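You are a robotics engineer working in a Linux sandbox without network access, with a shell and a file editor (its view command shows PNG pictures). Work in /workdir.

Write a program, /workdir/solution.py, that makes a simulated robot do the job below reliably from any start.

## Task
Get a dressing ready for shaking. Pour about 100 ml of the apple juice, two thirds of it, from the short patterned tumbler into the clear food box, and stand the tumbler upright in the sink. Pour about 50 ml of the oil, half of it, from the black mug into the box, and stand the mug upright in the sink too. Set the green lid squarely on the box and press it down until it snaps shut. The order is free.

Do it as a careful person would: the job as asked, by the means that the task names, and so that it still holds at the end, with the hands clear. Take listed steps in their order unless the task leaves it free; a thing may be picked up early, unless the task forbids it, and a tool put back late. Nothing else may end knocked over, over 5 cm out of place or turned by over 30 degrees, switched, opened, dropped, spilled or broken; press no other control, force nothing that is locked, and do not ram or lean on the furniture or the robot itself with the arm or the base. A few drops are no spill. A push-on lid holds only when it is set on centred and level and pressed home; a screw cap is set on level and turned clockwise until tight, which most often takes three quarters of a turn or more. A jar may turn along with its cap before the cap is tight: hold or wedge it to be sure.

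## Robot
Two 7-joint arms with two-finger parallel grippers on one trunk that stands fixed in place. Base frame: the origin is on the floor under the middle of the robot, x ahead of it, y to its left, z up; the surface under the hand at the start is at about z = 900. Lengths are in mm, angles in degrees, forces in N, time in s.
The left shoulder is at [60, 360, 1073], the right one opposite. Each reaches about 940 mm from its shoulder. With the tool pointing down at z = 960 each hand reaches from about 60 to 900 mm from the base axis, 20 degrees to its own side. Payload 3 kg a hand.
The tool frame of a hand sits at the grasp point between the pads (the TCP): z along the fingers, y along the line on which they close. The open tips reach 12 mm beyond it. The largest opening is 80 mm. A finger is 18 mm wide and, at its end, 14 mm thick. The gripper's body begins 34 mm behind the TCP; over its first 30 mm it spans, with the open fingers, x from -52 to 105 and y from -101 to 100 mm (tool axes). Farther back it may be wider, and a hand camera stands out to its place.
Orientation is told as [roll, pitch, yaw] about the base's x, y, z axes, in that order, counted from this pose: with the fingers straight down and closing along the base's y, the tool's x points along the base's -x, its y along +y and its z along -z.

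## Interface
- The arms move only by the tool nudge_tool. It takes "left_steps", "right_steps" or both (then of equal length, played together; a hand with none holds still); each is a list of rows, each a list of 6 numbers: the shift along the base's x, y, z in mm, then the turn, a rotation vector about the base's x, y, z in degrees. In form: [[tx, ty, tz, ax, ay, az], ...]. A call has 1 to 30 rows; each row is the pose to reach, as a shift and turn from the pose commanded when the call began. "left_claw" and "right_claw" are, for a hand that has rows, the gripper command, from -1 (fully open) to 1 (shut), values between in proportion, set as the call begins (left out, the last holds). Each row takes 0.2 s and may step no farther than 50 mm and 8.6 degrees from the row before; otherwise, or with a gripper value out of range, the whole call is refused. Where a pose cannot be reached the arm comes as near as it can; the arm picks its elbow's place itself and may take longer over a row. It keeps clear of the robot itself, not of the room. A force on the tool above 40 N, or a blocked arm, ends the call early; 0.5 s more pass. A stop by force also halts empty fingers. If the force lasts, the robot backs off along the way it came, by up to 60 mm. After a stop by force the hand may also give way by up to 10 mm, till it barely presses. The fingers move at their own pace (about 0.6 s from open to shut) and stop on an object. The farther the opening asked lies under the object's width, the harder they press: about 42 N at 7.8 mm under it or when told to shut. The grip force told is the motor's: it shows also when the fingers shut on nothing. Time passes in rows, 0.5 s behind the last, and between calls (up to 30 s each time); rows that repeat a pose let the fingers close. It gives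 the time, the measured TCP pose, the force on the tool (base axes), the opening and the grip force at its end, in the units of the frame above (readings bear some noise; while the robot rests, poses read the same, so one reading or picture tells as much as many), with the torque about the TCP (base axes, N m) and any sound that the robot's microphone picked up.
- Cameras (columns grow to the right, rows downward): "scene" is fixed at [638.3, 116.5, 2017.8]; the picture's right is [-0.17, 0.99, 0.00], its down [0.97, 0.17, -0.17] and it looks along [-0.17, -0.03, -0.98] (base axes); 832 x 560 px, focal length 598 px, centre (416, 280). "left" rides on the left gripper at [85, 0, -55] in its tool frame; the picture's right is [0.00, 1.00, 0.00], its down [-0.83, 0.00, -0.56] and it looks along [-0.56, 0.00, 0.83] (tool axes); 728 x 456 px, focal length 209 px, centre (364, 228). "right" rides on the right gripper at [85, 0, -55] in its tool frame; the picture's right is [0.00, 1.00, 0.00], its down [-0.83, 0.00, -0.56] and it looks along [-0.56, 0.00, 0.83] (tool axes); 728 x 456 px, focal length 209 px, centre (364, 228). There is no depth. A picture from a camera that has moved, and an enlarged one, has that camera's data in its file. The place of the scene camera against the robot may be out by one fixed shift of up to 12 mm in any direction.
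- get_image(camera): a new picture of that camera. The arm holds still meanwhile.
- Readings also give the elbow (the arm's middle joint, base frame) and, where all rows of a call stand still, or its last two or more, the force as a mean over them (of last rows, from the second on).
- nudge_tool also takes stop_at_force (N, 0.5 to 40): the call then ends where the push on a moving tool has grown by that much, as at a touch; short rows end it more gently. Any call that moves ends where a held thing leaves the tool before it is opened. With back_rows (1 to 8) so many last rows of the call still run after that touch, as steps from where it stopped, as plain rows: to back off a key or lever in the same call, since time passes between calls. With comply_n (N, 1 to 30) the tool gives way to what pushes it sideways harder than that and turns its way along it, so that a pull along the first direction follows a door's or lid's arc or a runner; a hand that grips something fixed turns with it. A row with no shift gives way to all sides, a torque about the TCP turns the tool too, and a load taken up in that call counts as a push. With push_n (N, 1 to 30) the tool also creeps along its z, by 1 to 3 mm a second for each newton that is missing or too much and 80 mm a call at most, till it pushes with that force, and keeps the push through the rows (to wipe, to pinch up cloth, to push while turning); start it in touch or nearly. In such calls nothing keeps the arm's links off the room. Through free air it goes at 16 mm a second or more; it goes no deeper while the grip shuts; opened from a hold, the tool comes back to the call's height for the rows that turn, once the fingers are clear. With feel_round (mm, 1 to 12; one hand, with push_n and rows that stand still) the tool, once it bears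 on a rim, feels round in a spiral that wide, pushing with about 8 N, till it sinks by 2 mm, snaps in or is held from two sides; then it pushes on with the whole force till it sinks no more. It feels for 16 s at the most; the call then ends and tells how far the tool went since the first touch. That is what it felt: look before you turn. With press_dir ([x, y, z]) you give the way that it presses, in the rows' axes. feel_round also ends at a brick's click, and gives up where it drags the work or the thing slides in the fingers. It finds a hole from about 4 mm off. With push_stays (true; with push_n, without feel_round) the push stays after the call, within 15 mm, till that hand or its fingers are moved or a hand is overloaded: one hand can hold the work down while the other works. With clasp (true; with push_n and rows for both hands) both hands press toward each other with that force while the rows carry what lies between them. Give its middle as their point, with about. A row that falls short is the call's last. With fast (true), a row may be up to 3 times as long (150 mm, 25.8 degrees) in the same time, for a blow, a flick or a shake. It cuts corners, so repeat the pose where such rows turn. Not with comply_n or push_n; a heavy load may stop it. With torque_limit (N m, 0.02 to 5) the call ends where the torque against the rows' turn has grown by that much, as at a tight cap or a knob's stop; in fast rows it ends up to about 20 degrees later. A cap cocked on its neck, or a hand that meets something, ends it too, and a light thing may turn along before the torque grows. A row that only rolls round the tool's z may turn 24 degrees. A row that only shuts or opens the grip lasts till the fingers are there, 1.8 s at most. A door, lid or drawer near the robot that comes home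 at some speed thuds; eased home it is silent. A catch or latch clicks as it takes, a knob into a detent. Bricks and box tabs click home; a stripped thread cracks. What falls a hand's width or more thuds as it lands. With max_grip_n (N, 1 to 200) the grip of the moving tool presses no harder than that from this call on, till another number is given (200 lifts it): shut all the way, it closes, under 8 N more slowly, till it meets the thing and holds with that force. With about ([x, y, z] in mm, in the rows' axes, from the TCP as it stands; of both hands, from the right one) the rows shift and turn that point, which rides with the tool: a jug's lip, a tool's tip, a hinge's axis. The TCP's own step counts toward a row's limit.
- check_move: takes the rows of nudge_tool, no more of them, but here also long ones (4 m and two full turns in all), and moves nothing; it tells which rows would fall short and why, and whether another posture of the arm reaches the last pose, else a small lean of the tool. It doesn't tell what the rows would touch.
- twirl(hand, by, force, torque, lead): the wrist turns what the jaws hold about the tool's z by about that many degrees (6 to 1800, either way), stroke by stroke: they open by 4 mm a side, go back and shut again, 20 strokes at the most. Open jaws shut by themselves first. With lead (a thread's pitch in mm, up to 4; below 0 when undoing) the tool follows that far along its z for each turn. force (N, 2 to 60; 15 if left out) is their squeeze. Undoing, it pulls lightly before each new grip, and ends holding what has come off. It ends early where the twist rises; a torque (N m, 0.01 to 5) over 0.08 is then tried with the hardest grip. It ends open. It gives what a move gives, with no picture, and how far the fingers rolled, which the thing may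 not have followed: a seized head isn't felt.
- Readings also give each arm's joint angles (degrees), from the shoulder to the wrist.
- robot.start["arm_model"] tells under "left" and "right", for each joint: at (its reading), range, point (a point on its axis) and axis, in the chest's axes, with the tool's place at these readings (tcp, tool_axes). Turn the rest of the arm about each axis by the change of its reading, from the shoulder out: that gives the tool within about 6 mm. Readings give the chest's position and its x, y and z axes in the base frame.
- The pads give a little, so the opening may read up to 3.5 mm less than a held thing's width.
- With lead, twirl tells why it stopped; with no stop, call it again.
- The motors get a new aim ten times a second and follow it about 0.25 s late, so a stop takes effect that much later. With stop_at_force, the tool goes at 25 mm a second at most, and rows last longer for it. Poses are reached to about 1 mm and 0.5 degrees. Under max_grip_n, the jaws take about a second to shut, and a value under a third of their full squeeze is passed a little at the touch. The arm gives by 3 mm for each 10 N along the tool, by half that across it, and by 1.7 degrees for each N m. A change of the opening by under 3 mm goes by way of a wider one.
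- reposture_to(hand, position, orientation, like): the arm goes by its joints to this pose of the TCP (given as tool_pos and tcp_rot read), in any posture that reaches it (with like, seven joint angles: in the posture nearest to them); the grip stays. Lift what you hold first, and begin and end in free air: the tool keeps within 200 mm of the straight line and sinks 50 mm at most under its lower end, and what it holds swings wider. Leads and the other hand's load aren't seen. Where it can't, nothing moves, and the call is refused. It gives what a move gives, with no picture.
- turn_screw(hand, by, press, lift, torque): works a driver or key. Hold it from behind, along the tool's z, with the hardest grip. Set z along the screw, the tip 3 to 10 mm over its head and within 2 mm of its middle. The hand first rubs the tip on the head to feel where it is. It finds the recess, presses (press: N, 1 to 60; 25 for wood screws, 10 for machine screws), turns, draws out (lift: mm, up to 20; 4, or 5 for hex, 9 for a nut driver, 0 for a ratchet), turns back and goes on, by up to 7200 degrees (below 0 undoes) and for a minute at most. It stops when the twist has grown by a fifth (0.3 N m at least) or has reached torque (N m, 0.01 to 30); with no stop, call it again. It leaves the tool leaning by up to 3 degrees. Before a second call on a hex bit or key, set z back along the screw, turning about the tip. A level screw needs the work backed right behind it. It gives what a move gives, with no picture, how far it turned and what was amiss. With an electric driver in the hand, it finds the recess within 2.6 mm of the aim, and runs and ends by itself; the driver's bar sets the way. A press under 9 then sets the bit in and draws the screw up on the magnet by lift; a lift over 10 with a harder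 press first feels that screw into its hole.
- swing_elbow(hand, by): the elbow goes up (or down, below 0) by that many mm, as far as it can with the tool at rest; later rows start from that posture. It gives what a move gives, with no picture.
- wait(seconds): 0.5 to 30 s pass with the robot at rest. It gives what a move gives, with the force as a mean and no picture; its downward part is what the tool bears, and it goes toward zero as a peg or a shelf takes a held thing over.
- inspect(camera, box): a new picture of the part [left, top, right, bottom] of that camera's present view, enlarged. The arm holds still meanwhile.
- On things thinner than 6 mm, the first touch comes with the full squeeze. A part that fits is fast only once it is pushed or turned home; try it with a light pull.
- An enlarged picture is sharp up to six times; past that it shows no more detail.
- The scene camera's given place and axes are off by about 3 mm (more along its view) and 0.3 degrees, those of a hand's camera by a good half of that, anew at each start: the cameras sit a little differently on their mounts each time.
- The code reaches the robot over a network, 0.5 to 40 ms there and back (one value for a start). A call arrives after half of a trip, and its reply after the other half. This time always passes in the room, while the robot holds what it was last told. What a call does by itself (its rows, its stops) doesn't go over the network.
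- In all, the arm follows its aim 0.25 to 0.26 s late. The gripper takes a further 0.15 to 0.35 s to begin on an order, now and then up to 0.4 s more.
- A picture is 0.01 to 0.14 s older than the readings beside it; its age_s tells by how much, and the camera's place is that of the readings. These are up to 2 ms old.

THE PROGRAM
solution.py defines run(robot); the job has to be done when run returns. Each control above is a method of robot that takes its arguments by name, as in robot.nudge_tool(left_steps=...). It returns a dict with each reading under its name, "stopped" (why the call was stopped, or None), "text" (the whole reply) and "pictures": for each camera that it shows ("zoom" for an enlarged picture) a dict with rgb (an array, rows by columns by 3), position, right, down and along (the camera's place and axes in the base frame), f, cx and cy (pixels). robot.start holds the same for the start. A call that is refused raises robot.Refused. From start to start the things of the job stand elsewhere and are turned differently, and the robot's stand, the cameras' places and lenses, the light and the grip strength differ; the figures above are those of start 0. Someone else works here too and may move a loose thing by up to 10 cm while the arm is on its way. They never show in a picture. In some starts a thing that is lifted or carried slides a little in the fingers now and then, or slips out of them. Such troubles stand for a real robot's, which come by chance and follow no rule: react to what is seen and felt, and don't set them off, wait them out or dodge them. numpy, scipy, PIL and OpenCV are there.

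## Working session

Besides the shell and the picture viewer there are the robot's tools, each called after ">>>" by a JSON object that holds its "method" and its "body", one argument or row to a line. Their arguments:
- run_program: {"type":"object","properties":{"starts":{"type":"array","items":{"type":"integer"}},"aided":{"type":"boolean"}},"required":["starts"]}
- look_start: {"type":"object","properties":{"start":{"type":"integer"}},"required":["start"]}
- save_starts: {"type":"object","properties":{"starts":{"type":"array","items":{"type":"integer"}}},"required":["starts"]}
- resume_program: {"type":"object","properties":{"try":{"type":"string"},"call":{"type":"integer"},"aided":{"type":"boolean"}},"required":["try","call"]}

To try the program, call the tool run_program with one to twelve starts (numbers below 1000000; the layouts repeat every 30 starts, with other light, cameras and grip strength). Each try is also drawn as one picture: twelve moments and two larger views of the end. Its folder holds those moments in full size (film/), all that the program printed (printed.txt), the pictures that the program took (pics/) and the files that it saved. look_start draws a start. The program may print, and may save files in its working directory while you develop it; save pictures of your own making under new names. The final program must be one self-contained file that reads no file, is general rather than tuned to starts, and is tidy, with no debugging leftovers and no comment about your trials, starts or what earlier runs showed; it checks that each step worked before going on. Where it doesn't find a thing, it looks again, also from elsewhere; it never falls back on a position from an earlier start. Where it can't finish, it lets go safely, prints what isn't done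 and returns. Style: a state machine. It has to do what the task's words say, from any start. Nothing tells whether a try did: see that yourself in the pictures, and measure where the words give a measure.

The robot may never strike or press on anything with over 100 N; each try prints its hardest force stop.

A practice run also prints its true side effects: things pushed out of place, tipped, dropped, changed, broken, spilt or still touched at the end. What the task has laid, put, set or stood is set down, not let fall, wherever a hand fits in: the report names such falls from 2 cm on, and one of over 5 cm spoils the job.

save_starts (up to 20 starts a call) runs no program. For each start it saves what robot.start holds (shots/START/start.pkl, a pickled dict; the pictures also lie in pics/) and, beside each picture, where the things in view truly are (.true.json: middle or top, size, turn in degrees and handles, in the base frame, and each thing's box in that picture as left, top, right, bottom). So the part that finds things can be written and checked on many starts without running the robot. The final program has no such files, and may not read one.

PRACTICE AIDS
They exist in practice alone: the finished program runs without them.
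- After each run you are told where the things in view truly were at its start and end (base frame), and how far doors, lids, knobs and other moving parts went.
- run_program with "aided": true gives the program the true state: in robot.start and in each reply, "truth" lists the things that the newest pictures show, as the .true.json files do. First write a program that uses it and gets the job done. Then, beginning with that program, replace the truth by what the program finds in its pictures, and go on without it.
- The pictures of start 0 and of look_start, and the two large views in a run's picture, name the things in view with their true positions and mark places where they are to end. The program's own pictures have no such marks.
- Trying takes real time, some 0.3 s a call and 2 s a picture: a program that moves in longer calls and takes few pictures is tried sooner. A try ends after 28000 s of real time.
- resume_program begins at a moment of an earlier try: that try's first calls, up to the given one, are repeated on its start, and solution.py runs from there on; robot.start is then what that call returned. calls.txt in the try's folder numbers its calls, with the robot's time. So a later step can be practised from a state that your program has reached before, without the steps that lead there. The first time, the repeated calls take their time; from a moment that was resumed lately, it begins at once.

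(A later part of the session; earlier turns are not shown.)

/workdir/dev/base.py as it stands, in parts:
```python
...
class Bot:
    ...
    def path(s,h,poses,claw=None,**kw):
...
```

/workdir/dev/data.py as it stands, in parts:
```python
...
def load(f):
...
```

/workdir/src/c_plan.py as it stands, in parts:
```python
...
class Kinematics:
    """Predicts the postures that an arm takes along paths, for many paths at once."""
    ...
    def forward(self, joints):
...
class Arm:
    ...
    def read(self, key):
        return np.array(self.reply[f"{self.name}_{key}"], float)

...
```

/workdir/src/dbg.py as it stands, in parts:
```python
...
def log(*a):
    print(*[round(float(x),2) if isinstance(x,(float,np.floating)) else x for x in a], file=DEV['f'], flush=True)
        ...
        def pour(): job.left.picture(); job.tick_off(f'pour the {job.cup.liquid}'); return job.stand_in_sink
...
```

```bash
cd /workdir && cat src/b_vision.py; cat dev/s.sh; ls dev; grep -n -i "other arm\|would meet\|itself" -r runs/*/printed.txt runs/*/log.txt runs/*/calls.txt | cut -c1-260 | head -30
```

```text
# ------------------------------------------------------------------------------------ vision

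class View:
    """A picture split into layers of lightness and tint that hardly depend on the exposure."""

    def __init__(self, picture):
        self.position = np.array(picture["position"], float)
        self.basis = np.array([picture["right"], picture["down"], picture["along"]], float)
        self.focal, self.centre = picture["f"], np.array([picture["cx"], picture["cy"]]) - 0.5
        logs = np.log(picture["rgb"].astype(np.float32) + 10)
        cast = np.median(logs - logs[..., 1:2], (0, 1))
        red, green, blue = (logs - np.clip(cast, -0.12, 0.12)).transpose(2, 0, 1)
        light = (red + green + blue) / 3
        self.layers = {"light": light - np.median(light), "green": green - np.maximum(red, blue),
                       "yellow": np.minimum(red, green) - blue, "red": red - green}

    def project(self, points):
        seen = (points - self.position) @ self.basis.T
        return self.centre + self.focal * seen[..., :2] / np.maximum(seen[..., 2:], 1.0)

    def pixel_size(self, point):
        return max((point - self.position) @ self.basis[2], 30.0) / self.focal

    def sample(self, layer, pixels, blur):
        """The layer at the pixels (rows by columns by 2); NaN outside the picture."""
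        soft = cv2.GaussianBlur(self.layers[layer], (0, 0), max(blur, 0.6))
        pixels = np.clip(pixels, -9, 9000).astype(np.float32)
        return cv2.remap(soft, pixels[..., 0], pixels[..., 1], cv2.INTER_LINEAR, borderValue=np.nan)

    def plan(self, layer, centre, line, blur):
        """The layer as seen from straight above, on a level square grid about the centre."""
        grid = centre + np.stack(np.broadcast_arrays(line[:, None], line, 0.0), -1)
        return self.sample(layer, self.project(grid), blur / self.pixel_size(centre))


@dataclass
class Mark:
    """A level curve on a thing, along which a layer is high, steps down outward, or has a ridge."""
    kind: str
    layer: str
    height: float
    curve: list
    contrast: float  # typical; below 0 for the opposite
    weight: float = 1.0
    width: float = 1.0


@dataclass
class Looks:
    marks: list
    sure: float  # the score from which on it is believed
    yaws: tuple = (0.0,)


def tumbler_looks(poured):
    level = 55 - poured / 3.5
    return Looks([Mark("high", "yellow", level, circle(28, 12), 0.15, 0.5),
                  Mark("high", "yellow", level, circle(12, 6), 0.15, 0.5),
                  Mark("step", "yellow", level, circle(35 - poured / 40), 0.08, width=2),
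                  Mark("ridge", "light", 93, circle(40, 48), 0.04, width=2)], 0.40)


LOOKS = {
    "sink": Looks([Mark("step", "light", 2, outline(200, 240, 75, 72), 0.4, width=2),
                   Mark("step", "yellow", 2, outline(200, 240, 75, 72), 0.07, 0.5, 2)], 0.26, (-4, 0, 4)),
    "drainer": Looks([Mark("step", "light", 76, outline(170, 145, 20, 64), 0.4, width=2),
                      Mark("high", "light", 76, outline(165, 140, 16), 0.7, 0.5),
                      Mark("high", "light", 76, outline(185, 160, 30), -0.7, 0.5)], 0.2, (86, 90, 94)),
    "box": Looks([Mark("step", "light", 60, outline(81, 45, 26), 0.2),
                  Mark("ridge", "light", 61, outline(78.5, 42.5, 23.5), 0.1, width=4),
                  Mark("high", "light", 61, outline(72, 36, 20, 24), 0.4, 0.4),
                  Mark("high", "light", 61, outline(98, 62, 40, 24), -0.6, 0.4)], 0.36, range(0, 180, 6)),
    "lid": Looks([Mark("step", "green", 13, outline(87, 50, 31), 0.15, width=2),
                  Mark("high", "green", 20, outline(70, 33, 20, 24), 0.25)], 0.46, range(0, 180, 10)),
    "mug": Looks([Mark("ridge", "light", 82, circle(38.5), 0.25, width=3),
                  Mark("step", "light", 81, circle(36.5), -0.4),
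                  Mark("high", "light", 82, circle(31, 16), -0.5, 0.7)], 0.40),
    "tumbler": tumbler_looks(0.0),
    "glass": Looks([Mark("ridge", "green", 129, circle(41.5, 48), 0.02, width=3),
                    Mark("ridge", "light", 129, circle(41.5, 48), 0.1, 0.5, 3)], 0.24),
    "bottle": Looks([Mark("high", "red", 204, circle(8, 8), 0.3),
                     Mark("step", "red", 203, circle(13, 16), 0.2),
                     Mark("step", "red", 182, circle(14, 16), 0.2),
                     Mark("step", "red", 147, circle(17.5, 16), -0.2),
                     Mark("step", "light", 105, circle(29, 24), -0.3)], 0.2),
}


def strength(value):
    return np.nan_to_num(value / (1 + np.abs(value)))


def score_map(view, marks, foot, centre, cells, step, yaws):
    """How well the marks fit at each turn and each spot of a square grid about the centre."""
    scores = np.zeros((len(yaws), 2 * cells + 1, 2 * cells + 1), np.float32)
    for mark in marks:
        points, normals = mark.curve
        middle = np.r_[centre, foot + mark.height]
        span = max(mark.width, 1.3 * step, min(1.2 * view.pixel_size(middle), 3.0))
        margin = int((np.linalg.norm(points, axis=1).max() + span) / step) + 2
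        line = np.arange(-cells - margin, cells + margin + 1) * step
        plan = view.plan(mark.layer, middle, line, 0.4 * span) / mark.contrast

        def at(offset):
            row, column = margin + np.rint(offset / step).astype(int)
            return plan[row:row + 2 * cells + 1, column:column + 2 * cells + 1]

        for score, yaw in zip(scores, yaws):
            rotation = turn(yaw * UP)[:2, :2].T
            for point, out in zip(points @ rotation, span * normals @ rotation):
                if mark.kind == "high":
                    value = at(point)
                elif mark.kind == "step":
                    value = at(point - out) - at(point + out)
                else:
                    value = np.maximum(at(point) - np.maximum(at(point - out), at(point + out)), 0)
                score += strength(value) * (mark.weight / len(points))
    return scores / sum(mark.weight for mark in marks)


def locate(views, looks, centre, reach, foot=COUNTER, count=1):
    """The best places of a thing within reach of the centre, each with its score."""

    def best(centre, reach, step, yaws, count=1):
        cells = int(np.ceil(reach / step))
        scores = np.mean([score_map(view, looks.marks, foot, centre, cells, step, yaws) for view in views], 0)
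        line = np.arange(-cells, cells + 1) * step
        for _ in range(count):
            k, i, j = np.unravel_index(np.argmax(scores), scores.shape)
            yield Place(centre + np.array([line[i], line[j]]), yaws[k]), float(scores[k, i, j])
            scores[:, np.hypot(line[:, None] - line[i], line - line[j]) < 45] = -1

    coarse = float(np.clip(reach / 60, 2.0, 4.0))
    spread = np.linspace(-1, 1, 5) * np.diff(looks.yaws)[0] if len(looks.yaws) > 1 else np.zeros(1)
    found = [next(best(place.xy, 2 * coarse, 1.5, place.yaw + 0.7 * spread))
             for place, score in best(centre, reach, coarse, looks.yaws, count + 5) if score > -1]
    found.sort(key=lambda pair: -pair[1])
    return [next(best(place.xy, 2.5, 0.6, place.yaw + 0.2 * spread)) for place, _ in found[:count]]


def handle_evidence(view, xy):
    """For every 1.5 degrees round the mug, how strongly a bar points away from it."""
    line = np.arange(-125, 125, 0.7)
    plan = view.plan("light", np.r_[xy, COUNTER + 68], line, 0.7)
    beside = np.nan_to_num(plan[:, np.abs(line) > 45])
    plan = np.nan_to_num(plan - np.median(beside, 1, keepdims=True))  # without the edges of sink and counter
    radii, angles = np.arange(45, 66, 1.4), np.radians(np.arange(0, 360, 1.5))[:, None]
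    columns, rows = ((np.float32(radii * wave(angles)) + 125) / 0.7 for wave in (np.sin, np.cos))
    polar = cv2.remap(plan, columns, rows, cv2.INTER_LINEAR)
    across = np.abs(np.roll(polar, 1, 0) - np.roll(polar, -1, 0))
    along = 2 * np.abs(np.gradient(polar, axis=1))
    return gaussian_filter1d(strength((across - 2 * along) / 0.4).clip(0).mean(1), 3, mode="wrap")


def fit_lid(view, guess, trust=0.05):
    """Fits the lid to its green outline. Returns its frame and the share of the outline that fits.

    trust weighs the guess: its shifts along the lid's axes, then its turns about them.
    """
    points, normals = outline(86.6, 49.8, 31, 140)
    off_tab = np.abs(points[:, 1]) > 21
    points, normals = points[off_tab], normals[off_tab]
    body = np.array([np.c_[points - inset * normals, np.full(len(points), z)]
                     for inset, z in ((0.0, -8.5), (0.2, 2.8), (4.4, 7.0))])
    index, size = np.arange(len(points)), view.pixel_size(guess.origin)

    def lid(change):
        return guess @ Frame(change[:3], turn(change[3:]))

    def misses(change):
        return np.sum((view.project(lid(change).points(body[level, index])) - edges) * out, 1)[clear] * size

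    change = np.zeros(6)
    for search in (12.0, 8.0, 5.0, 3.0, 2.0):
        pixels = view.project(lid(change).points(body))
        tangent = view.project(lid(change).points(body[1] + np.cross(UP, np.c_[normals, 0 * index]))) - pixels[1]
        out = tangent[:, ::-1] * [-1, 1] / np.maximum(np.linalg.norm(tangent, axis=1), 1e-6)[:, None]
        level = np.sum(pixels * out, -1).argmax(0)
        offsets = np.linspace(-1, 1, 49) * max(search / size, 3.0)
        lines = pixels[level, index][:, None] + offsets[:, None] * out[:, None]
        green = view.sample("green", lines, 1.0)
        edges = lines[index, np.nan_to_num(green[:, :-6] - green[:, 6:]).argmax(1) + 3]
        clear = (green[:, 0] - green[:, -1] > 0.1) & (green[:, -1] < 0.13)
        if clear.sum() < 30:
            return guess, 0.0
        scale = search / 3
        change = least_squares(lambda change: np.r_[scale * np.arctan(misses(change) / scale), trust * change], change).x
    return lid(change), np.sum(np.abs(misses(change)) < 1.0) / len(points)

#!/bin/bash
# short report of runs
for d in /workdir/runs/$1_start*; do echo "### $(basename $d)"; grep -E "${2:-POURED|LID-BOX|pressed|NOTE|moved|recover|floor}" $d/log.txt | grep -v "dish brush" | sed 's/stopped in row .. (right hand): the force on the tool changed by as much as was asked; the//' | cut -c1-${3:-170}; done
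base.py
data.py
kin.py
lid2.py
m.png
m2.png
mont.py
mp.py
plan_test.py
s.sh
slides.py
t.py
t2.py
t3.py
table.py
vis.py
runs/024_start16/log.txt:42:NOTE ['right hand out of reach, approached as far as the arm can: row 3 (row 3: the arm would meet the other arm; short by 17.0 mm and 8.0 degrees)']
runs/024_start16/log.txt:44:NOTE ['right hand out of reach, approached as far as the arm can: row 1 (row 1: the arm would meet the other arm; short by 8.0 mm and 0.0 degrees)']
runs/024_start16/log.txt:46:NOTE ['right hand out of reach, approached as far as the arm can: row 3 (row 3: the arm would meet the other arm; short by 5.0 mm and 0.0 degrees)']
runs/029_start14/log.txt:34:  NOTE t 72.4 ['left hand out of reach, approached as far as the arm can: row 8 (row 8: the arm would meet the other arm; short by 3.0 mm and 3.0 degrees)'] fell short [ 356.6 -199.8 1073.7]
runs/029_start14/log.txt:44:  NOTE t 99.6 ['left hand out of reach, approached as far as the arm can: row 8 (row 8: the arm would meet the other arm; short by 3.0 mm and 3.0 degrees)'] fell short [ 357.6 -199.5 1074.6]
runs/029_start14/log.txt:54:  NOTE t 126.8 ['left hand out of reach, approached as far as the arm can: row 8 (row 8: the arm would meet the other arm; short by 3.0 mm and 3.0 degrees)'] fell short [ 357.4 -200.5 1074. ]
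runs/029_start14/log.txt:64:  NOTE t 154.4 ['left hand out of reach, approached as far as the arm can: row 8 (row 8: the arm would meet the other arm; short by 3.0 mm and 3.0 degrees)'] fell short [ 357.  -200.2 1073.8]
runs/029_start14/log.txt:74:  NOTE t 181.8 ['left hand out of reach, approached as far as the arm can: row 8 (row 8: the arm would meet the other arm; short by 3.0 mm and 3.0 degrees)'] fell short [ 356.4 -199.  1073.5]
```

```bash
cd /workdir && sed -n 20,46p runs/029_start14/log.txt | cut -c1-250; cat dev/plan_test.py; cat > /tmp/k.py <<'E'
import pickle,sys,numpy as np,glob
sys.path.insert(0,'/workdir')
np.set_printoptions(precision=0,suppress=True,linewidth=200)
src=''.join(open('/workdir/src/'+f).read() for f in('a_geom.py','b_vision.py','c_plan.py'))
exec(src)
S=pickle.load(open('/workdir/shots/14/start.pkl','rb'))
ch=np.array(S['chest position'])
L=Kinematics(S['arm_model']['left'],ch);R=Kinematics(S['arm_model']['right'],ch)
print(S['arm_model']['right'])
f=sorted(glob.glob('/workdir/runs/029_start14/*pour.pkl'))
print(f)
d=pickle.load(open(f[0],'rb'))['reply'];print(d)
for K,j in((L,[55.6,21.9,26.6,103.5,-75.4,88.5,-18.5]),(R,d['right_joint angles'])):
    t,T,P,A=K.forward(np.radians([j]))
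    print(t,T[0].round(2).tolist());print(P[0]);print(A[0].round(2).tolist())
E
python /tmp/k.py
```

```text
   seen 5 glass [809.1 128.2] 0.0 score 0.44 900.0 err [-0.9  0.2]
   seen 5 glass [633.3  96.5] 0.0 score 0.14 900.0 err [-76.7 -28.5]
   seen 5 drainer [ 698.1 -174.2] 89.6 score 0.47 900.0 err [0.1 2.8]
pinch tumbler 320 [ 682.3   36.2  970.  -130.7   -5.1   17. ] -0.65 -0.65 -0.98
   seen 6 tumbler [655.5  61.5] 0.0 score 0.47 stands err [3.5 2.5]
   seen 7 tumbler [655.6  63.4] 0.0 score 0.33 stands err [3.6 4.4]
== aim 29.8
pour 179.4 45 -0.2 [ 0.1 32.8 62.8 42.9 41.2 43.7] [33.9 39.5 47.4 47.7 51.  58.8] [ 416.1  -82.9 1110.  -131.8    4.2   25.6]
travel [ 243.8 -232.7 1068.  -130.7   -5.1   17. ] [ 0.1 37.3 79.  37.4] [33.9 37.6 38.6 39.1]
   moved dish brush [489.  75. 922.] -> [490.  78. 922.] -24.0 tilt 149
   INHAND patterned tumbler [ -7.2 -35.8  24.9] tilt 1
   seen 8 box [ 330.3 -173.9] 0.0 score 0.49 900.0 err [ 1.3 -0.9  0. ]
pour 180.0 45 -0.1 [42.1 69.  62.8 42.9 41.2 43.7] [38.8 39.2 44.  49.5 52.8 60.5] [ 308.3 -216.4 1110.  -131.5    4.2   25.6]
== pour 39.3
  NOTE t 72.4 ['left hand out of reach, approached as far as the arm can: row 8 (row 8: the arm would meet the other arm; short by 3.0 mm and 3.0 degrees)'] fell short [ 356.6 -199.8 1073.7]
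   INHAND patterned tumbler [ -7.  -36.7  24.5] tilt 56
== recover_cup 72.4
== aim 76.2
pour 180.0 45 -0.06 [82.7 70.9 62.8 42.9 41.2 43.7] [39.4 39.9 44.8 49.1 52.4 60.1] [ 364.7 -199.9 1111.8 -134.1    4.2   25.6]
travel [ 246.4 -231.2 1068.  -130.7   -5.1   17. ] [82.7 59.8 37.4 37.4] [39.4 39.7 41.8 42.9]
   INHAND patterned tumbler [ -6.9 -36.1  25.1] tilt 2
   seen 11 box [ 329.7 -173.9] 0.0 score 0.49 900.0 err [ 0.7 -0.9  0. ]
pour 180.0 45 -0.1 [41.5 69.  62.8 42.9 41.2 43.7] [38.9 39.3 43.9 49.3 52.6 60.3] [ 309.3 -215.6 1110.  -131.5    4.2   25.6]
== pour 82.0
  NOTE t 99.6 ['left hand out of reach, approached as far as the arm can: row 8 (row 8: the arm would meet the other arm; short by 3.0 mm and 3.0 degrees)'] fell short [ 357.6 -199.5 1074.6]
   INHAND patterned tumbler [ -7.  -36.4  24.4] tilt 57
== recover_cup 99.6
import pickle,json,sys,time,types
src=''.join(open(f'/workdir/src/{f}.py').read() for f in ('a_geom','c_plan','dbg'))
exec(src)
def places(s):
    t={}
    for c in ['scene','left','right']:
        for th in json.load(open(f'/workdir/shots/{s}/pics/000_{c}.true.json'))['things']: t[th['name']]=th
    if 'patterned tumbler' not in t or 'mug' not in t or 'food box' not in t: return None
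    tu=np.array(t['patterned tumbler']['centre'][:2]); P={}
    P['tumbler']=Place(tu); P['bottle']=Place(tu+[-76,65]); P['glass 1']=Place(tu+[58,66]); P['glass 2']=Place(tu+[158,69]); P['drainer']=Place(tu+[46,-236],90); P['sink']=Place(tu+[-31,349]); P['lid']=Place(tu+[-262,-380],90)
    m=t['mug']; P['mug']=Place(np.array(m['centre'][:2])-17*heading(m['yaw'])[:2],m['yaw']); b=t['food box']; P['box']=Place(np.array(b['centre'][:2]),b['yaw'])
    return P
def sim(arm,room,keys):
    c,e,j=rate_paths(arm,room,[[arm.pose,*keys]],steps=16); arm.reply=dict(arm.reply); arm.reply['left_joint angles']=np.degrees(j[0]); arm.pose=np.array(keys[-1])
if __name__=='__main__':
  for s in map(int,sys.argv[1:]):
    P=places(s)
    if P is None: print('skip',s); continue
    rob=types.SimpleNamespace(start=pickle.load(open(f'/workdir/shots/{s}/start.pkl','rb')))
    arm=Arm(rob,'left'); room=Room(); room.places=P; print('=====',s,P['box'],P['mug']); t0=time.time()
    try:
      for cup in (TUMBLER,MUG):
        h=plan_pinch(arm,room,cup); g=h.standing(arm,P[cup.name].xy,COUNTER)
        sim(arm,room,[at_height(arm.pose,1180),at_height(g,1180),g,at_height(g,1120)])
        p,route=plan_pour(arm,room,h); sim(arm,room,[*route,*p.poses(arm,(25,50,70))]); print('   q',np.degrees(arm.joints)); sim(arm,room,p.poses(arm,(25,50,70))[::-1])
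        spot,route=plan_set_down(arm,room,h); sim(arm,room,[*route,at_height(route[-1],1100)]); P[cup.name]=spot; print('   q',np.degrees(arm.joints))
    except Trouble as e: print('TROUBLE',e)
    print('time',time.time()-t0)
{'at': [13.51, -10.04, 5.72, 107.25, 1.01, 82.74, 19.03], 'range': [[-164.0, 164.0], [-99.0, 99.0], [-164.0, 164.0], [6.0, 174.0], [-164.0, 164.0], [-33.0, 179.0], [-209.0, 119.0]], 'point': [[60.0, -360.0, 0.0], [60.0, -360.0, 0.0], [6.4, -372.9, 311.2], [83.1, -346.0, 325.5], [452.6, -217.1, 358.8], [452.6, -217.1, 358.8], [535.8, -188.4, 251.8]], 'axis': [[0.0, 0.0, 1.0], [-0.2337, 0.9723, 0.0], [-0.1695, -0.0407, 0.9847], [-0.3279, 0.9445, -0.0174], [0.9378, 0.3233, -0.1264], [-0.3259, 0.9454, 0.0001], [0.0, 0.0001, -1.0]], 'slides': [False, False, False, False, False, False, False], 'tcp': [535.8, -188.4, 151.8], 'tool_axes': [[-1.0, 0.0002, 0.0], [0.0002, 1.0, 0.0001], [0.0, 0.0001, -1.0]]}
['/workdir/runs/029_start14/09_pour.pkl', '/workdir/runs/029_start14/10_pour.pkl', '/workdir/runs/029_start14/12_pour.pkl', '/workdir/runs/029_start14/13_pour.pkl', '/workdir/runs/029_start14/15_pour.pkl', '/workdir/runs/029_start14/16_pour.pkl', '/workdir/runs/029_start14/18_pour.pkl', '/workdir/runs/029_start14/19_pour.pkl', '/workdir/runs/029_start14/21_pour.pkl', '/workdir/runs/029_start14/22_pour.pkl']
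{'time': 72.4, 'left_tool_pos': [356.6, -199.8, 1073.7], 'left_tcp_rot': [55.1, 48.0, -100.8], 'left_wrist_force': [0.2, -0.2, -4.3], 'left_torque': [-0.13, 0.03, -0.02], 'left_grip_width': 4.4, 'left_grip_force': 25.3, 'left_joint angles': [55.6, 21.9, 26.6, 103.5, -75.4, 88.5, -18.5], 'left_elbow': [136.0, 187.0, 1340.5], 'left hand out of reach, approached as far as the arm can': 'row 8 (row 8: the arm would meet the other arm; short by 3.0 mm and 3.0 degrees)', 'right_tool_pos': [328.7, -640.1, 1279.0], 'right_tcp_rot': [0.2, 0.0, 0.1], 'right_wrist_force': [-0.3, -0.1, 0.3], 'right_torque': [0.01, -0.03, 0.02], 'right_grip_width': 79.9, 'right_grip_force': 0.0, 'right_joint angles': [-0.8, -35.8, -30.7, 116.0, -17.2, 95.6, -28.3], 'right_elbow': [-66.2, -398.2, 1370.1], "left joints allow a turn about the tool's z of": [190.0, -130.0]}
[[ 357. -199. 1073.]] [[0.12, 0.45, 0.88], [0.66, -0.71, 0.27], [0.74, 0.55, -0.38]]
[[  60.  360. 1073.]
 [  60.  360. 1073.]
 [ 127.  263. 1366.]
 [ 135.  185. 1339.]
 [ 172. -180. 1199.]
 [ 172. -180. 1199.]
 [ 269. -226. 1111.]]
[[0.0, 0.0, -1.0], [0.83, 0.57, 0.0], [-0.21, 0.31, -0.93], [0.97, 0.16, -0.17], [-0.05, 0.84, 0.54], [0.47, -0.46, 0.76], [-0.88, -0.27, 0.38]]
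[[ 328. -640. 1279.]] [[-1.0, -0.0, 0.0], [-0.0, 1.0, 0.0], [-0.0, 0.0, -1.0]]
[[  60. -360. 1073.]
 [  60. -360. 1073.]
 [-125. -357. 1329.]
 [ -68. -400. 1371.]
 [ 250. -599. 1486.]
 [ 250. -599. 1486.]
 [ 328. -641. 1379.]]
[[0.0, 0.0, 1.0], [0.01, 1.0, 0.0], [-0.58, 0.01, 0.81], [0.43, 0.85, 0.3], [0.88, -0.47, 0.1], [0.47, 0.88, 0.0], [0.0, 0.0, -1.0]]
```

```bash
cd /workdir && ls runs/029_start14/film; cat dev/table.py; python dev/table.py 2>/dev/null | head -40
```

```text
00_0s.png
01_19s.png
02_55s.png
03_76s.png
04_103s.png
05_125s.png
06_161s.png
07_191s.png
08_225s.png
09_294s.png
10_412s.png
11_438s.png
import json,pickle,sys,numpy as np
for s in range(40):
    t={}
    for c in ['scene','left','right']:
        for th in json.load(open(f'shots/{s}/pics/000_{c}.true.json'))['things']: t[th['name']]=th
    st=pickle.load(open(f'shots/{s}/start.pkl','rb'))
    print('==',s,'L',st['left_tool_pos'],'R',st['right_tool_pos'],'chest',st['chest position'],'cam',st['pictures']['scene']['position'], st['pictures']['scene']['f'],st['pictures']['left']['f'])
    for n in ['patterned tumbler','mug','food box','lid','sink bowl']:
        th=t.get(n)
        if th: print('   ',n,th.get('centre',th.get('top')),th['size'],th['yaw'],th.get('tilt'))
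    print('    other:',[(n,[int(v) for v in th.get('centre')[:2]]) for n,th in t.items() if n not in ['patterned tumbler','mug','food box','lid','sink bowl']])
== 0 L [540.3, 339.0, 1234.7] R [617.0, -234.5, 1260.8] chest [-0.1, -0.0, 1073.1] cam [ 638.3  116.5 2017.8] 597.9 208.9
    patterned tumbler [752.0, 59.0, 946.0] [83.0, 83.0, 93.0] -78.0 0
    mug [379.0, 406.0, 941.0] [115.0, 81.0, 82.0] -174.0 0
    food box [477.0, -135.0, 930.0] [162.0, 90.0, 61.0] 19.0 0
    lid [490.0, -321.0, 913.0] [170.0, 98.0, 17.0] -90.0 3
    sink bowl [721.0, 408.0, 750.0] [360.0, 280.0] -90.0 None
    other: [('beer bottle', [676, 124]), ('table fork', [549, 162]), ('dish drainer', [798, -177]), ('mixer tap spout', [929, 528]), ('dish brush', [589, 75]), ('tall glass', [810, 125]), ('sink plug', [465, 630])]
== 1 L [468.7, 287.0, 1215.8] R [607.4, -134.1, 1193.3] chest [0.1, 0.1, 1073.0] cam [ 518.6  385.  1997.9] 486.0 208.9
    patterned tumbler [652.0, 59.0, 946.0] [83.0, 83.0, 93.0] -78.0 0
    mug [318.0, 503.0, 941.0] [115.0, 81.0, 82.0] 179.0 0
    food box [434.0, -132.0, 930.0] [162.0, 90.0, 61.0] -90.0 0
    lid [390.0, -321.0, 913.0] [170.0, 98.0, 17.0] -90.0 3
    sink bowl [621.0, 408.0, 750.0] [360.0, 280.0] -90.0 None
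    other: [('dish drainer', [698, -177]), ('beer bottle', [576, 124]), ('dish brush', [489, 75]), ('table fork', [449, 162]), ('tall glass', [810, 128]), ('pressure sprayer bottle', [891, 39]), ('soap pump', [868, 177]), ('mixer tap spout', [829, 528]), ('pump collar', [872, 181])]
== 2 L [506.8, 365.5, 1196.1] R [518.1, -95.5, 1204.3] chest [0.2, -0.1, 1073.1] cam [ 603.8  -68.2 1999.9] 602.3 208.9
    patterned tumbler [752.0, 109.0, 946.0] [83.0, 83.0, 93.0] -78.0 0
    mug [377.0, 363.0, 941.0] [115.0, 81.0, 82.0] 124.0 0
    food box [582.0, -79.0, 930.0] [162.0, 90.0, 61.0] 86.0 0
    lid [490.0, -271.0, 913.0] [170.0, 98.0, 17.0] -90.0 3
    sink bowl [721.0, 458.0, 750.0] [360.0, 280.0] -90.0 None
    other: [('table fork', [549, 212]), ('beer bottle', [676, 174]), ('dish brush', [589, 125]), ('dish drainer', [798, -127]), ('sink plug', [465, 680]), ('tall glass', [810, 175])]
== 3 L [610.1, 264.6, 1289.2] R [521.0, -179.5, 1225.6] chest [0.1, 0.0, 1072.9] cam [ 871.   426.2 2271.2] 667.8 208.9
    patterned tumbler [752.0, 9.0, 946.0] [83.0, 83.0, 93.0] -78.0 0
    mug [384.0, 431.0, 941.0] [115.0, 81.0, 82.0] -150.0 0
    food box [427.0, -178.0, 930.0] [162.0, 90.0, 61.0] 38.0 0
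    lid [490.0, -371.0, 913.0] [170.0, 98.0, 17.0] -90.0 3
    sink bowl [721.0, 358.0, 750.0] [360.0, 280.0] -90.0 None
    other: [('beer bottle', [676, 74]), ('dish brush', [589, 25]), ('mixer tap spout', [929, 478]), ('table fork', [549, 112]), ('dish drainer', [798, -227]), ('tall glass', [810, 75]), ('soap pump', [968, 127])]
== 4 L [505.4, 395.0, 1236.2] R [555.7, -68.7, 1260.3] chest [-0.0, -0.0, 1073.0] cam [ 332.2   63.5 2033.4] 593.2 208.9
    patterned tumbler [652.0, 109.0, 946.0] [83.0, 83.0, 93.0] -78.0 0
    mug [371.0, 403.0, 941.0] [115.0, 81.0, 82.0] -7.0 0
    food box [287.0, -76.0, 930.0] [162.0, 90.0, 61.0] 80.0 0
    lid [390.0, -271.0, 913.0] [170.0, 98.0, 17.0] -90.0 3
    sink bowl [621.0, 458.0, 750.0] [360.0, 280.0] -90.0 None
    other: [('beer bottle', [576, 174]), ('dish drainer', [698, -127]), ('mixer tap spout', [829, 578]), ('dish brush', [489, 125]), ('table fork', [449, 212]), ('tall glass', [710, 175]), ('soap pump', [868, 227])]
== 5 L [536.7, 334.4, 1239.8] R [479.8, -69.4, 1287.2] chest [-0.1, -0.1, 1073.0] cam [ 742.   413.1 2002.1] 535.1 208.9
    patterned tumbler [752.0, 109.0, 946.0] [83.0, 83.0, 93.0] -78.0 0
    mug [464.0, 457.0, 941.0] [115.0, 81.0, 82.0] -150.0 0
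    food box [505.0, -72.0, 930.0] [162.0, 90.0, 61.0] -150.0 0
    lid [490.0, -271.0, 913.0] [170.0, 98.0, 17.0] -90.0 3
```

```bash
cd /workdir && grep -n -i -E "left the|leaves|slip|thud" runs/*/log.txt | cut -c1-260 | head -30; grep -h -i "check_move" runs/*/calls.txt | head -3
```

```text
runs/015_start4/log.txt:10:  NOTE t 274.8 [] stopped in row 1 (left hand): the held thing left the tool; the comman [ 690.3  103.3 1119.3]
runs/015_start4/log.txt:11:TROUBLE the left hand stopped on its way: stopped in row 1 (left hand): the held thing left the tool; the commanded pose is now the measured one
runs/018_start14/log.txt:5:  NOTE t 23.5 [] stopped in row 8 (left hand): the held thing left the tool; the comman [ 615.5   68.3 1099. ]
runs/018_start14/log.txt:6:TROUBLE the left hand stopped on its way: stopped in row 8 (left hand): the held thing left the tool; the commanded pose is now the measured one
runs/018_start17/log.txt:32:  NOTE t 125.8 ['heard: thud'] stopped in row 9 (right hand): the held thing left the tool; the comma [ 444.5 -146.8 1039.1]
runs/018_start17/log.txt:33:TROUBLE the right hand stopped on its way: stopped in row 9 (right hand): the held thing left the tool; the commanded pose is now the measured one
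runs/028_start9/log.txt:72:  NOTE t 384.7 [] stopped in row 9 (right hand): the held thing left the tool; the commanded pose is now the [ 411.6 -325.3 1062.4]
runs/029_start17/log.txt:26:  NOTE t 33.0 [] stopped in row 9 (left hand): the held thing left the tool; the commanded pose is now the  [ 662.9   43.4 1107.1]
9 9.9 s check_move
10 9.9 s check_move
```

```bash
cd /workdir && sed -n 60,110p runs/028_start9/log.txt | cut -c1-220; echo; sed -n 18,60p runs/029_start17/log.txt | cut -c1-220; cat runs/029_start17/printed.txt; ls runs/029_start17 | head -50
```

```text
== take_lid 366.5
travel [ 452.2 -371.7 1089.2    0.     0.    20. ] [367.  246.  138.1 138.1] [58.1 44.6 42.6 44.1]
   seen 15 lid [ 392.  -369.6] 90.0 score 0.64 900.0 err (array([2. , 1.4, 0. ]), 3)
   seen 15 lid [ 392.1 -373. ] 90.4 score 0.96 4.56 err (array([ 2.1, -2. ,  0.4]), 3)
lidplan [-3.9 -4.  -4.1 -4.1 -0.8 -3.1 -2.  -3.1] (LidPinch(side=-1, sense=1), Place(xy=array([ 379.5, -152.1]), yaw=np.float64(90.0))) [ 99.7  27.1  30.1 105.6 108.5  55.7  61.6  53. ] [25.5 17.2 17.9 16.1 19.  26.  27.
travel [ 434.1 -373.5  989.7   90.5    4.    -2.7] [138.1 123.6 113.2  47.3] [44.1 32.2 26.9 20.7]
   seen 16 lid [ 390.9 -367. ] 90.0 score 0.61 stands err (array([0.9, 4. , 0. ]), 3)
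lid touch -0.88
lid width 11.0 LidPinch(side=-1, sense=1)
== lay_lid 382.3
lidplan [-0.8 -3.1] (LidPinch(side=-1, sense=1), Place(xy=array([ 379.5, -152.1]), yaw=np.float64(90.0))) [ 27.4  34.4  42.4 104.7 108.5  55.7  61.6  53. ] [19.6 19.  19.6 16.2 19.  26.  27.6 35.1]
travel [ 311.5 -127.1 1046.    90.     0.     0. ] [28.8 70.3 69.  60.3] [19.8 18.7 17.7 17.6]
  NOTE t 384.7 [] stopped in row 9 (right hand): the held thing left the tool; the commanded pose is now the [ 411.6 -325.3 1062.4]
== recover_lid 384.7
== take_lid 389.2
travel [ 411.6 -264.2 1089.2   90.     0.    20. ] [161.3 138.4 119.3 119.3] [28.4 28.  28.3 29.8]
   seen 19 lid [ 442.9 -364.9] 106.5 score 0.61 900.0 err (array([0.9, 2.1, 0.5]), 3)
travel [ 442.9 -303.8 1089.2   90.     0.    20. ] [119.3 119.9 126.7 130.6] [29.8 29.9 30.8 31.8]
   seen 20 lid [ 442.9 -364.6] 106.5 score 0.62 900.0 err (array([0.9, 2.4, 0.5]), 3)
   seen 20 lid [ 444.3 -367.7] 106.52 score 0.97 5.41 err (array([ 2.3, -0.7,  0.5]), 3)
lidplan [-1.8 -1.9 -1.9 -2.  -4.8 -7.2 -6.2 -7.2] (LidPinch(side=1, sense=1), Place(xy=array([ 379.5, -152.1]), yaw=np.float64(90.0))) [125.9  30.3  44.8  96.8 106.7  74.2  81.6  55. ] [16.4  7.7  8.4 16.9 18.  12.6 14.2
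travel [ 404.3 -380.5  989.7  106.4   -4.    -2.7] [130.6 130.8 134.8  75.3] [31.8 22.5 17.8 11.3]
   seen 21 lid [ 443.4 -364.1] 104.5 score 0.62 stands err (array([ 1.4,  2.9, -1.5]), 3)
lid touch -0.18
lid width 11.4 LidPinch(side=1, sense=1)
== lay_lid 403.6
lidplan [-1.5 -1.5] (LidPinch(side=1, sense=1), Place(xy=array([ 379.5, -152.1]), yaw=np.float64(90.0))) [ 53.8  57.7  68.8  96.8 106.7  74.2  81.6  55. ] [10.1  9.4 10.1 17.2 18.  12.6 14.2 20.4]
travel [ 447.5 -127.1 1046.    90.     0.     0. ] [ 46.8 211.9 142.1  42.9] [11.5 39.4 44.9 35.3]
   seen 22 box [ 382.2 -147.9] 89.4 score 0.44 900.0 err [ 2.2  2.1 -0.6]
   seen 22 lid [ 492.5 -120.4] 88.34 score 0.65 0.99 err (array([ 2.5,  2.6, -1.7]), 3)
lid set -1.95
   LID-BOX 23 a -5.0 v -6.0 z 966.0 dyaw 0.0 tilt 8 lidyaw -90.0
== seat_lid 419.8
pushed 0.0 False
   moved food box [ 380. -150.  930.] -> [ 383. -152.  930.] -91.0 tilt 0
   LID-BOX 24 a 1.0 v 0.0 z 961.0 dyaw 0.0 tilt 0 lidyaw -91.0
== press_lid 430.4
  NOTE t 437.7 ['heard: snap'] stopped in row 22 (right hand): the force on the tool changed by as much as was asked; the [ 382.9 -148.3  976.2]
pressed 14 976.2 True
   LID-BOX 25 a 0.0 v 0.0 z 959.0 dyaw 0.0 tilt 0 lidyaw -91.0
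== finish 439.2
travel [ 450.  430. 1220.    0.    0.    0.] [196.1 196.1 196.1 196.1] [48.3 48.3 48.3 48.3]
travel [ 330. -640. 1280.    0.    0.    0.] [ 64.3 193.5 301.9 367. ] [23.5 34.  38.  57.8]

   seen 5 glass [587.4 178.2] 0.0 score 0.13 900.0 err [-172.6    3.2]
   seen 5 drainer [ 748.6 -128.9] 90.0 score 0.51 900.0 err [ 0.6 -1.9]
pinch tumbler 315 [ 729.8   81.3  970.  -135.7   -5.1   17. ] -0.62 -0.62 -0.94
   seen 6 tumbler [704. 108.] 0.0 score 0.52 stands err [ 2. -1.]
   seen 7 tumbler [703.7 108. ] 0.0 score 0.49 stands err [ 1.7 -1. ]
== aim 30.2
pour 188.1 45 -0.18 [ 1.1 32.5 63.  43.1 41.4 44.1] [30.1 36.  52.2 52.5 55.9 60.6] [ 527.1    2.2 1110.  -129.9    4.2   25.6]
travel [ 410.  -106.6 1068.  -135.7   -5.1   17. ] [ 1.1 35.5 79.  38. ] [30.1 34.  48.5 49.1]
  NOTE t 33.0 [] stopped in row 9 (left hand): the held thing left the tool; the commanded pose is now the  [ 662.9   43.4 1107.1]
   moved dish brush [539. 125. 922.] -> [540. 128. 922.] -24.0 tilt 149
   moved dish drainer [ 748. -127.  950.] -> [ 749. -133.  950.] -90.0 tilt 0
== recover_cup 33.0
== take_cup 37.7
travel [ 610.    12.9 1189.2 -150.     0.    20. ] [ 98.9 100.8 119.7 140.1] [36.  36.8 42.2 45.4]
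   seen 10 tumbler [748.9  79.4] 0.0 score 0.48 900.0 err [ 0.9 -3.6]
travel [ 696.    48.9 1189.2 -150.     0.    20. ] [140.1 124.  119.2 119.2] [45.5 41.7 36.  36. ]
   seen 11 tumbler [748.9  80.9] 0.0 score 0.61 900.0 err [ 0.9 -2.1]
   seen 12 bottle [626.9 172.7] 0.0 score 0.33 900.0 err [ 0.9 -1.3]
   seen 12 bottle [665.1 137.6] 0.0 score 0.21 900.0 err [ 39.1 -36.4]
   seen 12 bottle [757.4  82.7] 0.0 score 0.18 900.0 err [131.4 -91.3]
   seen 12 glass [759.9 171.8] 0.0 score 0.45 900.0 err [-0.1 -3.2]
   seen 12 glass [859.8 175.3] 0.0 score 0.37 900.0 err [-0.2 -2.7]
   seen 12 glass [779.7 219.6] 0.0 score 0.17 900.0 err [19.7 44.6]
   seen 12 drainer [ 749.2 -134. ] 90.0 score 0.46 900.0 err [ 0.2 -1. ]
pinch tumbler 170 [712.5  87.3 970.  -99.3   5.1  17. ] -1.22 -1.22 -1.84
   seen 13 tumbler [748.9  81.5] 0.0 score 0.56 stands err [ 0.9 -1.5]
   seen 14 tumbler [749.8  81.8] 0.0 score 0.42 stands err [ 1.8 -1.2]
== aim 53.5
pour 8.1 45 -0.19 [  7.   40.4 100.3  42.9  41.3  43.8] [27.9 30.5 44.4 49.  45.7 25.9] [ 582.6   25.2 1160.  -113.6   -3.8    8.1]
travel [ 456.7 -149.4 1068.  -129.3    5.1   17. ] [ 6.6 35.7 62.  53.8] [35.5 38.2 47.3 47.8]
   INHAND patterned tumbler [-7.6 35.4 29.8] tilt 1
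   seen 15 box [499.4 -60.5] 8.1 score 0.5 900.0 err [ 1.4 -2.5  0.1]
pour 8.1 45 -0.1 [54.6 69.4 62.8 42.9 41.3 43.8] [47.6 47.8 50.1 52.9 45.3 24.7] [ 455.1  -95.  1110.  -128.6   -3.8    8.1]
== pour 61.7
POURED tumbler 61.0 52.44 full 484.71
POURED tumbler 70.51 93.61 full 484.71
== stand_in_sink 142.0
set Place(xy=array([595.6, 391.6]), yaw=np.float64(140.0)) -0.69 [31.  46.7 22.2 22.2 22.2] [52.4 37.9 39.8 60.4 61.8] [ 426.5  161.3 1066.5  -43.6   -3.8    8.1] [619.4 363.3 820.   40.7   5.1  17. ]
floor 10.0
   seen 16 tumbler [593.1 385.6] 0.0 score 0.47 stands err [ 1.1 -0.4]
== next_thing 160.6
== take_cup 160.6
travel [ 388.4  423.4 1134.2   30.    -0.    20. ] [ 20.4  34.8 116.3 140.1] [60.9 50.8 39.6 39.6]
aim: the left hand stopped on its way: stopped in row 9 (left hand): the held thing left the tool; the commanded pose is now the measured one
Poured 94 ml of juice.
Poured 54 ml of oil.
All done.
01_survey.pkl
02_survey.pkl
03_survey.pkl
04_take_cup.pkl
05_take_cup.pkl
06_take_cup.pkl
07_take_cup.pkl
08_aim.pkl
09_aim.pkl
10_take_cup.pkl
11_take_cup.pkl
12_take_cup.pkl
13_take_cup.pkl
14_take_cup.pkl
15_aim.pkl
16_stand_in_sink.pkl
17_take_cup.pkl
18_take_cup.pkl
19_take_cup.pkl
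20_aim.pkl
21_stand_in_sink.pkl
22_take_lid.pkl
23_take_lid.pkl
24_lay_lid.pkl
25_lay_lid.pkl
26_seat_lid.pkl
27_press_lid.pkl
calls.txt
film
film.png
log.txt
pics
printed.txt
solution.py
```

```bash
cd /workdir && sed -n 22,40p runs/018_start17/log.txt | cut -c1-220; ls runs/018_start17 runs/018_start17/film; cat runs/018_start14/log.txt | cut -c1-200 | head
```

```text
set Place(xy=array([606., 543.]), yaw=374.0) -0.39 [54.7 51.  38.4 38.4 38.4] [52.4 56.2 56.3 58.1 56.7] [ 475.5  246.3 1160.   -84.   -13.4   13.4] [634.7 518.1 803.   49.    0.    0. ]
     mug_low mug [-12.4  25.4  15.2] tilt 1 w 3.7 f 29.4 t 100.0 z 823.1
  NOTE t 102.3 [] stopped in row 8 (left hand): the force on the tool changed by as much [635.3 518.4 806.7]
floor True [635.3 518.4 806.7  49.    0.4  -0. ] [634.7 518.1 803.   49.    0.    0. ]
  moved mug_left mug [623. 544. 808.] -> [624. 543. 791.] 5.0 tilt 0
  NOTE t 118.4 [] stopped in row 18 (right hand): the force on the tool changed by as mu [ 397.9 -271.   929.4]
lid touch True [ 397.9 -271.   929.4   89.7   -4.    -2.4]
lid width 10.9 [0.3 0.  5.3]
     lid_up lid [  0.2 -43.3  17.7] tilt 5 w 10.9 f 28.9 t 123.6 z 1040.5
lid {'name': 'lid', 'centre': [443.0, -271.0, 1026.0], 'size': [170.0, 98.0, 17.0], 'yaw': -90.0, 'tilt': 5, 'foot_top_z': [1010.0, 1043.0], 'c': array([ 443., -271., 1026.])} 10.9
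  NOTE t 125.8 ['heard: thud'] stopped in row 9 (right hand): the held thing left the tool; the comma [ 444.5 -146.8 1039.1]
TROUBLE the right hand stopped on its way: stopped in row 9 (right hand): the held thing left the tool; the commanded pose is now the measured one
     trouble lid [ 66.4 -53.8 128.9] tilt 3 w 0.0 f 20.4 t 125.8 z 1039.1
{'name': 'lid', 'centre': [452.0, -236.0, 913.0], 'size': [170.0, 98.0, 17.0], 'yaw': -115.0, 'tilt': 3, 'foot_top_z': [900.0, 927.0], 'c': array([ 452., -236.,  913.])}
runs/018_start17:
01_scene.pkl
02_R1.pkl
03_L2.pkl
04_watch.pkl
05_tumbler_hover.pkl
06_tumbler_near.pkl
07_tumbler_up.pkl
08_tumbler_high.pkl
09_tumbler_ready.pkl
10_tumbler_tilt.pkl
11_tumbler_low.pkl
12_tumbler_left.pkl
13_mug_hover.pkl
14_mug_near.pkl
15_mug_up.pkl
16_mug_high.pkl
17_mug_ready.pkl
18_mug_tilt.pkl
19_mug_low.pkl
20_mug_left.pkl
21_lid_hover.pkl
22_lid_near.pkl
23_lid_up.pkl
24_trouble.pkl
calls.txt
film
film.png
log.txt
pics
printed.txt
solution.py

runs/018_start17/film:
00_0s.png
01_8s.png
02_19s.png
03_31s.png
04_44s.png
05_59s.png
06_64s.png
07_78s.png
08_90s.png
09_102s.png
10_114s.png
11_127s.png
pinch tumbler 165 [ 616.3   68.6  970.  -104.3    5.1   17. ] -2.12 -2.12 -3.17
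touch False
width 5.9
     tumbler_up tumbler [-7.  35.7 25.5] tilt 1 w 5.9 f 24.7 t 21.5 z 995.4
  NOTE t 23.5 [] stopped in row 8 (left hand): the held thing left the tool; the comman [ 615.5   68.3 1099. ]
TROUBLE the left hand stopped on its way: stopped in row 8 (left hand): the held thing left the tool; the commanded pose is now the measured one
  moved trouble bottle [ 576.  124. 1004.] -> [ 574.  127. 1004.] -94.0 tilt 0
     trouble tumbler [-58.5 -40.1 137.9] tilt 0 w 0.0 f 17.3 t 25.0 z 1098.0
{'name': 'patterned tumbler', 'centre': [586.0, 60.0, 946.0], 'size': [83.0, 83.0, 93.0], 'yaw': -91.0, 'tilt': 0, 'foot_top_z': [900.0, 993.0], 'c': array([586.,  60., 946.])}
```

```bash
cd /workdir && python - <<'E'
import glob,re,numpy as np
for kind in('bottle','glass'):
    T=[];F=[]
    for f in glob.glob('runs/02[5-9]_*/log.txt'):
        for l in open(f):
            m=re.match(r'\s+seen \d+ %s \[(.*?)\] \S+ score (\S+) \S+ err \[(.*?)\]'%kind,l)
            if m:
                e=np.linalg.norm(list(map(float,m[3].split())))
                (T if e<12 else F).append((float(m[2]),round(e)))
    print(kind,'true',sorted(T)[:12],'false',sorted(F)[-12:])
E
```

```text
bottle true [(0.26, 3), (0.26, 3), (0.29, 6), (0.3, 1), (0.3, 3), (0.3, 4), (0.31, 4), (0.32, 1), (0.32, 4), (0.33, 0), (0.33, 1), (0.33, 2)] false [(0.18, 103), (0.18, 160), (0.19, 39), (0.19, 99), (0.2, 43), (0.2, 43), (0.2, 43), (0.2, 104), (0.2, 105), (0.21, 41), (0.21, 53), (0.21, 98)]
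glass true [(0.19, 2), (0.22, 3), (0.24, 3), (0.27, 4), (0.28, 3), (0.28, 4), (0.29, 3), (0.33, 2), (0.37, 3), (0.38, 0), (0.39, 2), (0.39, 2)] false [(0.14, 82), (0.14, 157), (0.14, 188), (0.14, 209), (0.15, 78), (0.15, 125), (0.15, 127), (0.15, 215), (0.16, 180), (0.17, 49), (0.17, 81), (0.18, 58)]
```

```bash
cd /workdir && for f in runs/02[5-9]_*/log.txt; do grep -H -E "seen [0-9]+ glass .* score 0\.(19|2[0-9]?) " $f | cut -c1-140; done; echo; for f in runs/02[89]_*/log.txt; do grep -H -E "^pinch tumbler" $f | cut -c1-160; done
```

```text
runs/027_start5/log.txt:   seen 5 glass [908.1 176. ] 0.0 score 0.24 900.0 err [-1.9 -2. ]
runs/027_start6/log.txt:   seen 5 glass [906.8  79.3] 0.0 score 0.28 900.0 err [-3.2  1.3]
runs/028_start6/log.txt:   seen 5 glass [906.2  79.6] 0.0 score 0.28 900.0 err [-3.8  1.6]
runs/028_start9/log.txt:   seen 5 glass [808.6  79.9] 0.0 score 0.19 900.0 err [-1.4  1.9]
runs/029_start10/log.txt:   seen 5 glass [812.6  76.5] 0.0 score 0.22 900.0 err [ 2.6 -1.5]
runs/029_start15/log.txt:   seen 5 glass [856.7 126.2] 0.0 score 0.27 900.0 err [-3.3 -1.8]
runs/029_start18/log.txt:   seen 5 glass [856.8 126.6] 0.0 score 0.29 900.0 err [-3.2 -1.4]

runs/028_start6/log.txt:pinch tumbler 165 [ 715.9   21.2  970.  -104.3    5.1   17. ] -1.59 -1.59 -2.38
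runs/028_start7/log.txt:pinch tumbler 315 [ 726.    81.8  970.  -135.7   -5.1   17. ] -0.65 -0.65 -0.97
runs/028_start8/log.txt:pinch tumbler 315 [ 679.9   33.5  970.  -135.7   -5.1   17. ] -0.63 -0.56 -0.95
runs/028_start9/log.txt:pinch tumbler 310 [ 676.6  -16.   970.  -140.7   -5.1   17. ] -0.64 -0.64 -1.26
runs/029_start10/log.txt:pinch tumbler 310 [ 679.5  -20.6  970.  -140.7   -5.1   17. ] -0.72 -0.72 -1.08
runs/029_start11/log.txt:pinch tumbler 315 [ 729.    82.8  970.  -135.7   -5.1   17. ] -0.61 -0.61 -0.92
runs/029_start12/log.txt:pinch tumbler 310 [ 725.9   81.2  970.  -140.7   -5.1   17. ] -0.53 -0.53 -0.79
runs/029_start13/log.txt:pinch tumbler 165 [ 715.4   17.9  970.  -104.3    5.1   17. ] -1.38 -1.38 -2.07
runs/029_start14/log.txt:pinch tumbler 320 [ 682.3   36.2  970.  -130.7   -5.1   17. ] -0.65 -0.65 -0.98
runs/029_start15/log.txt:pinch tumbler 170 [666.   65.2 970.  -99.6   5.    9. ] -1.49 -1.49 -2.23
runs/029_start17/log.txt:pinch tumbler 315 [ 729.8   81.3  970.  -135.7   -5.1   17. ] -0.62 -0.62 -0.94
runs/029_start17/log.txt:pinch tumbler 170 [712.5  87.3 970.  -99.3   5.1  17. ] -1.22 -1.22 -1.84
runs/029_start18/log.txt:pinch tumbler 315 [ 727.8   32.2  970.  -135.7   -5.1   17. ] -1.3 -1.3 -1.95
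```

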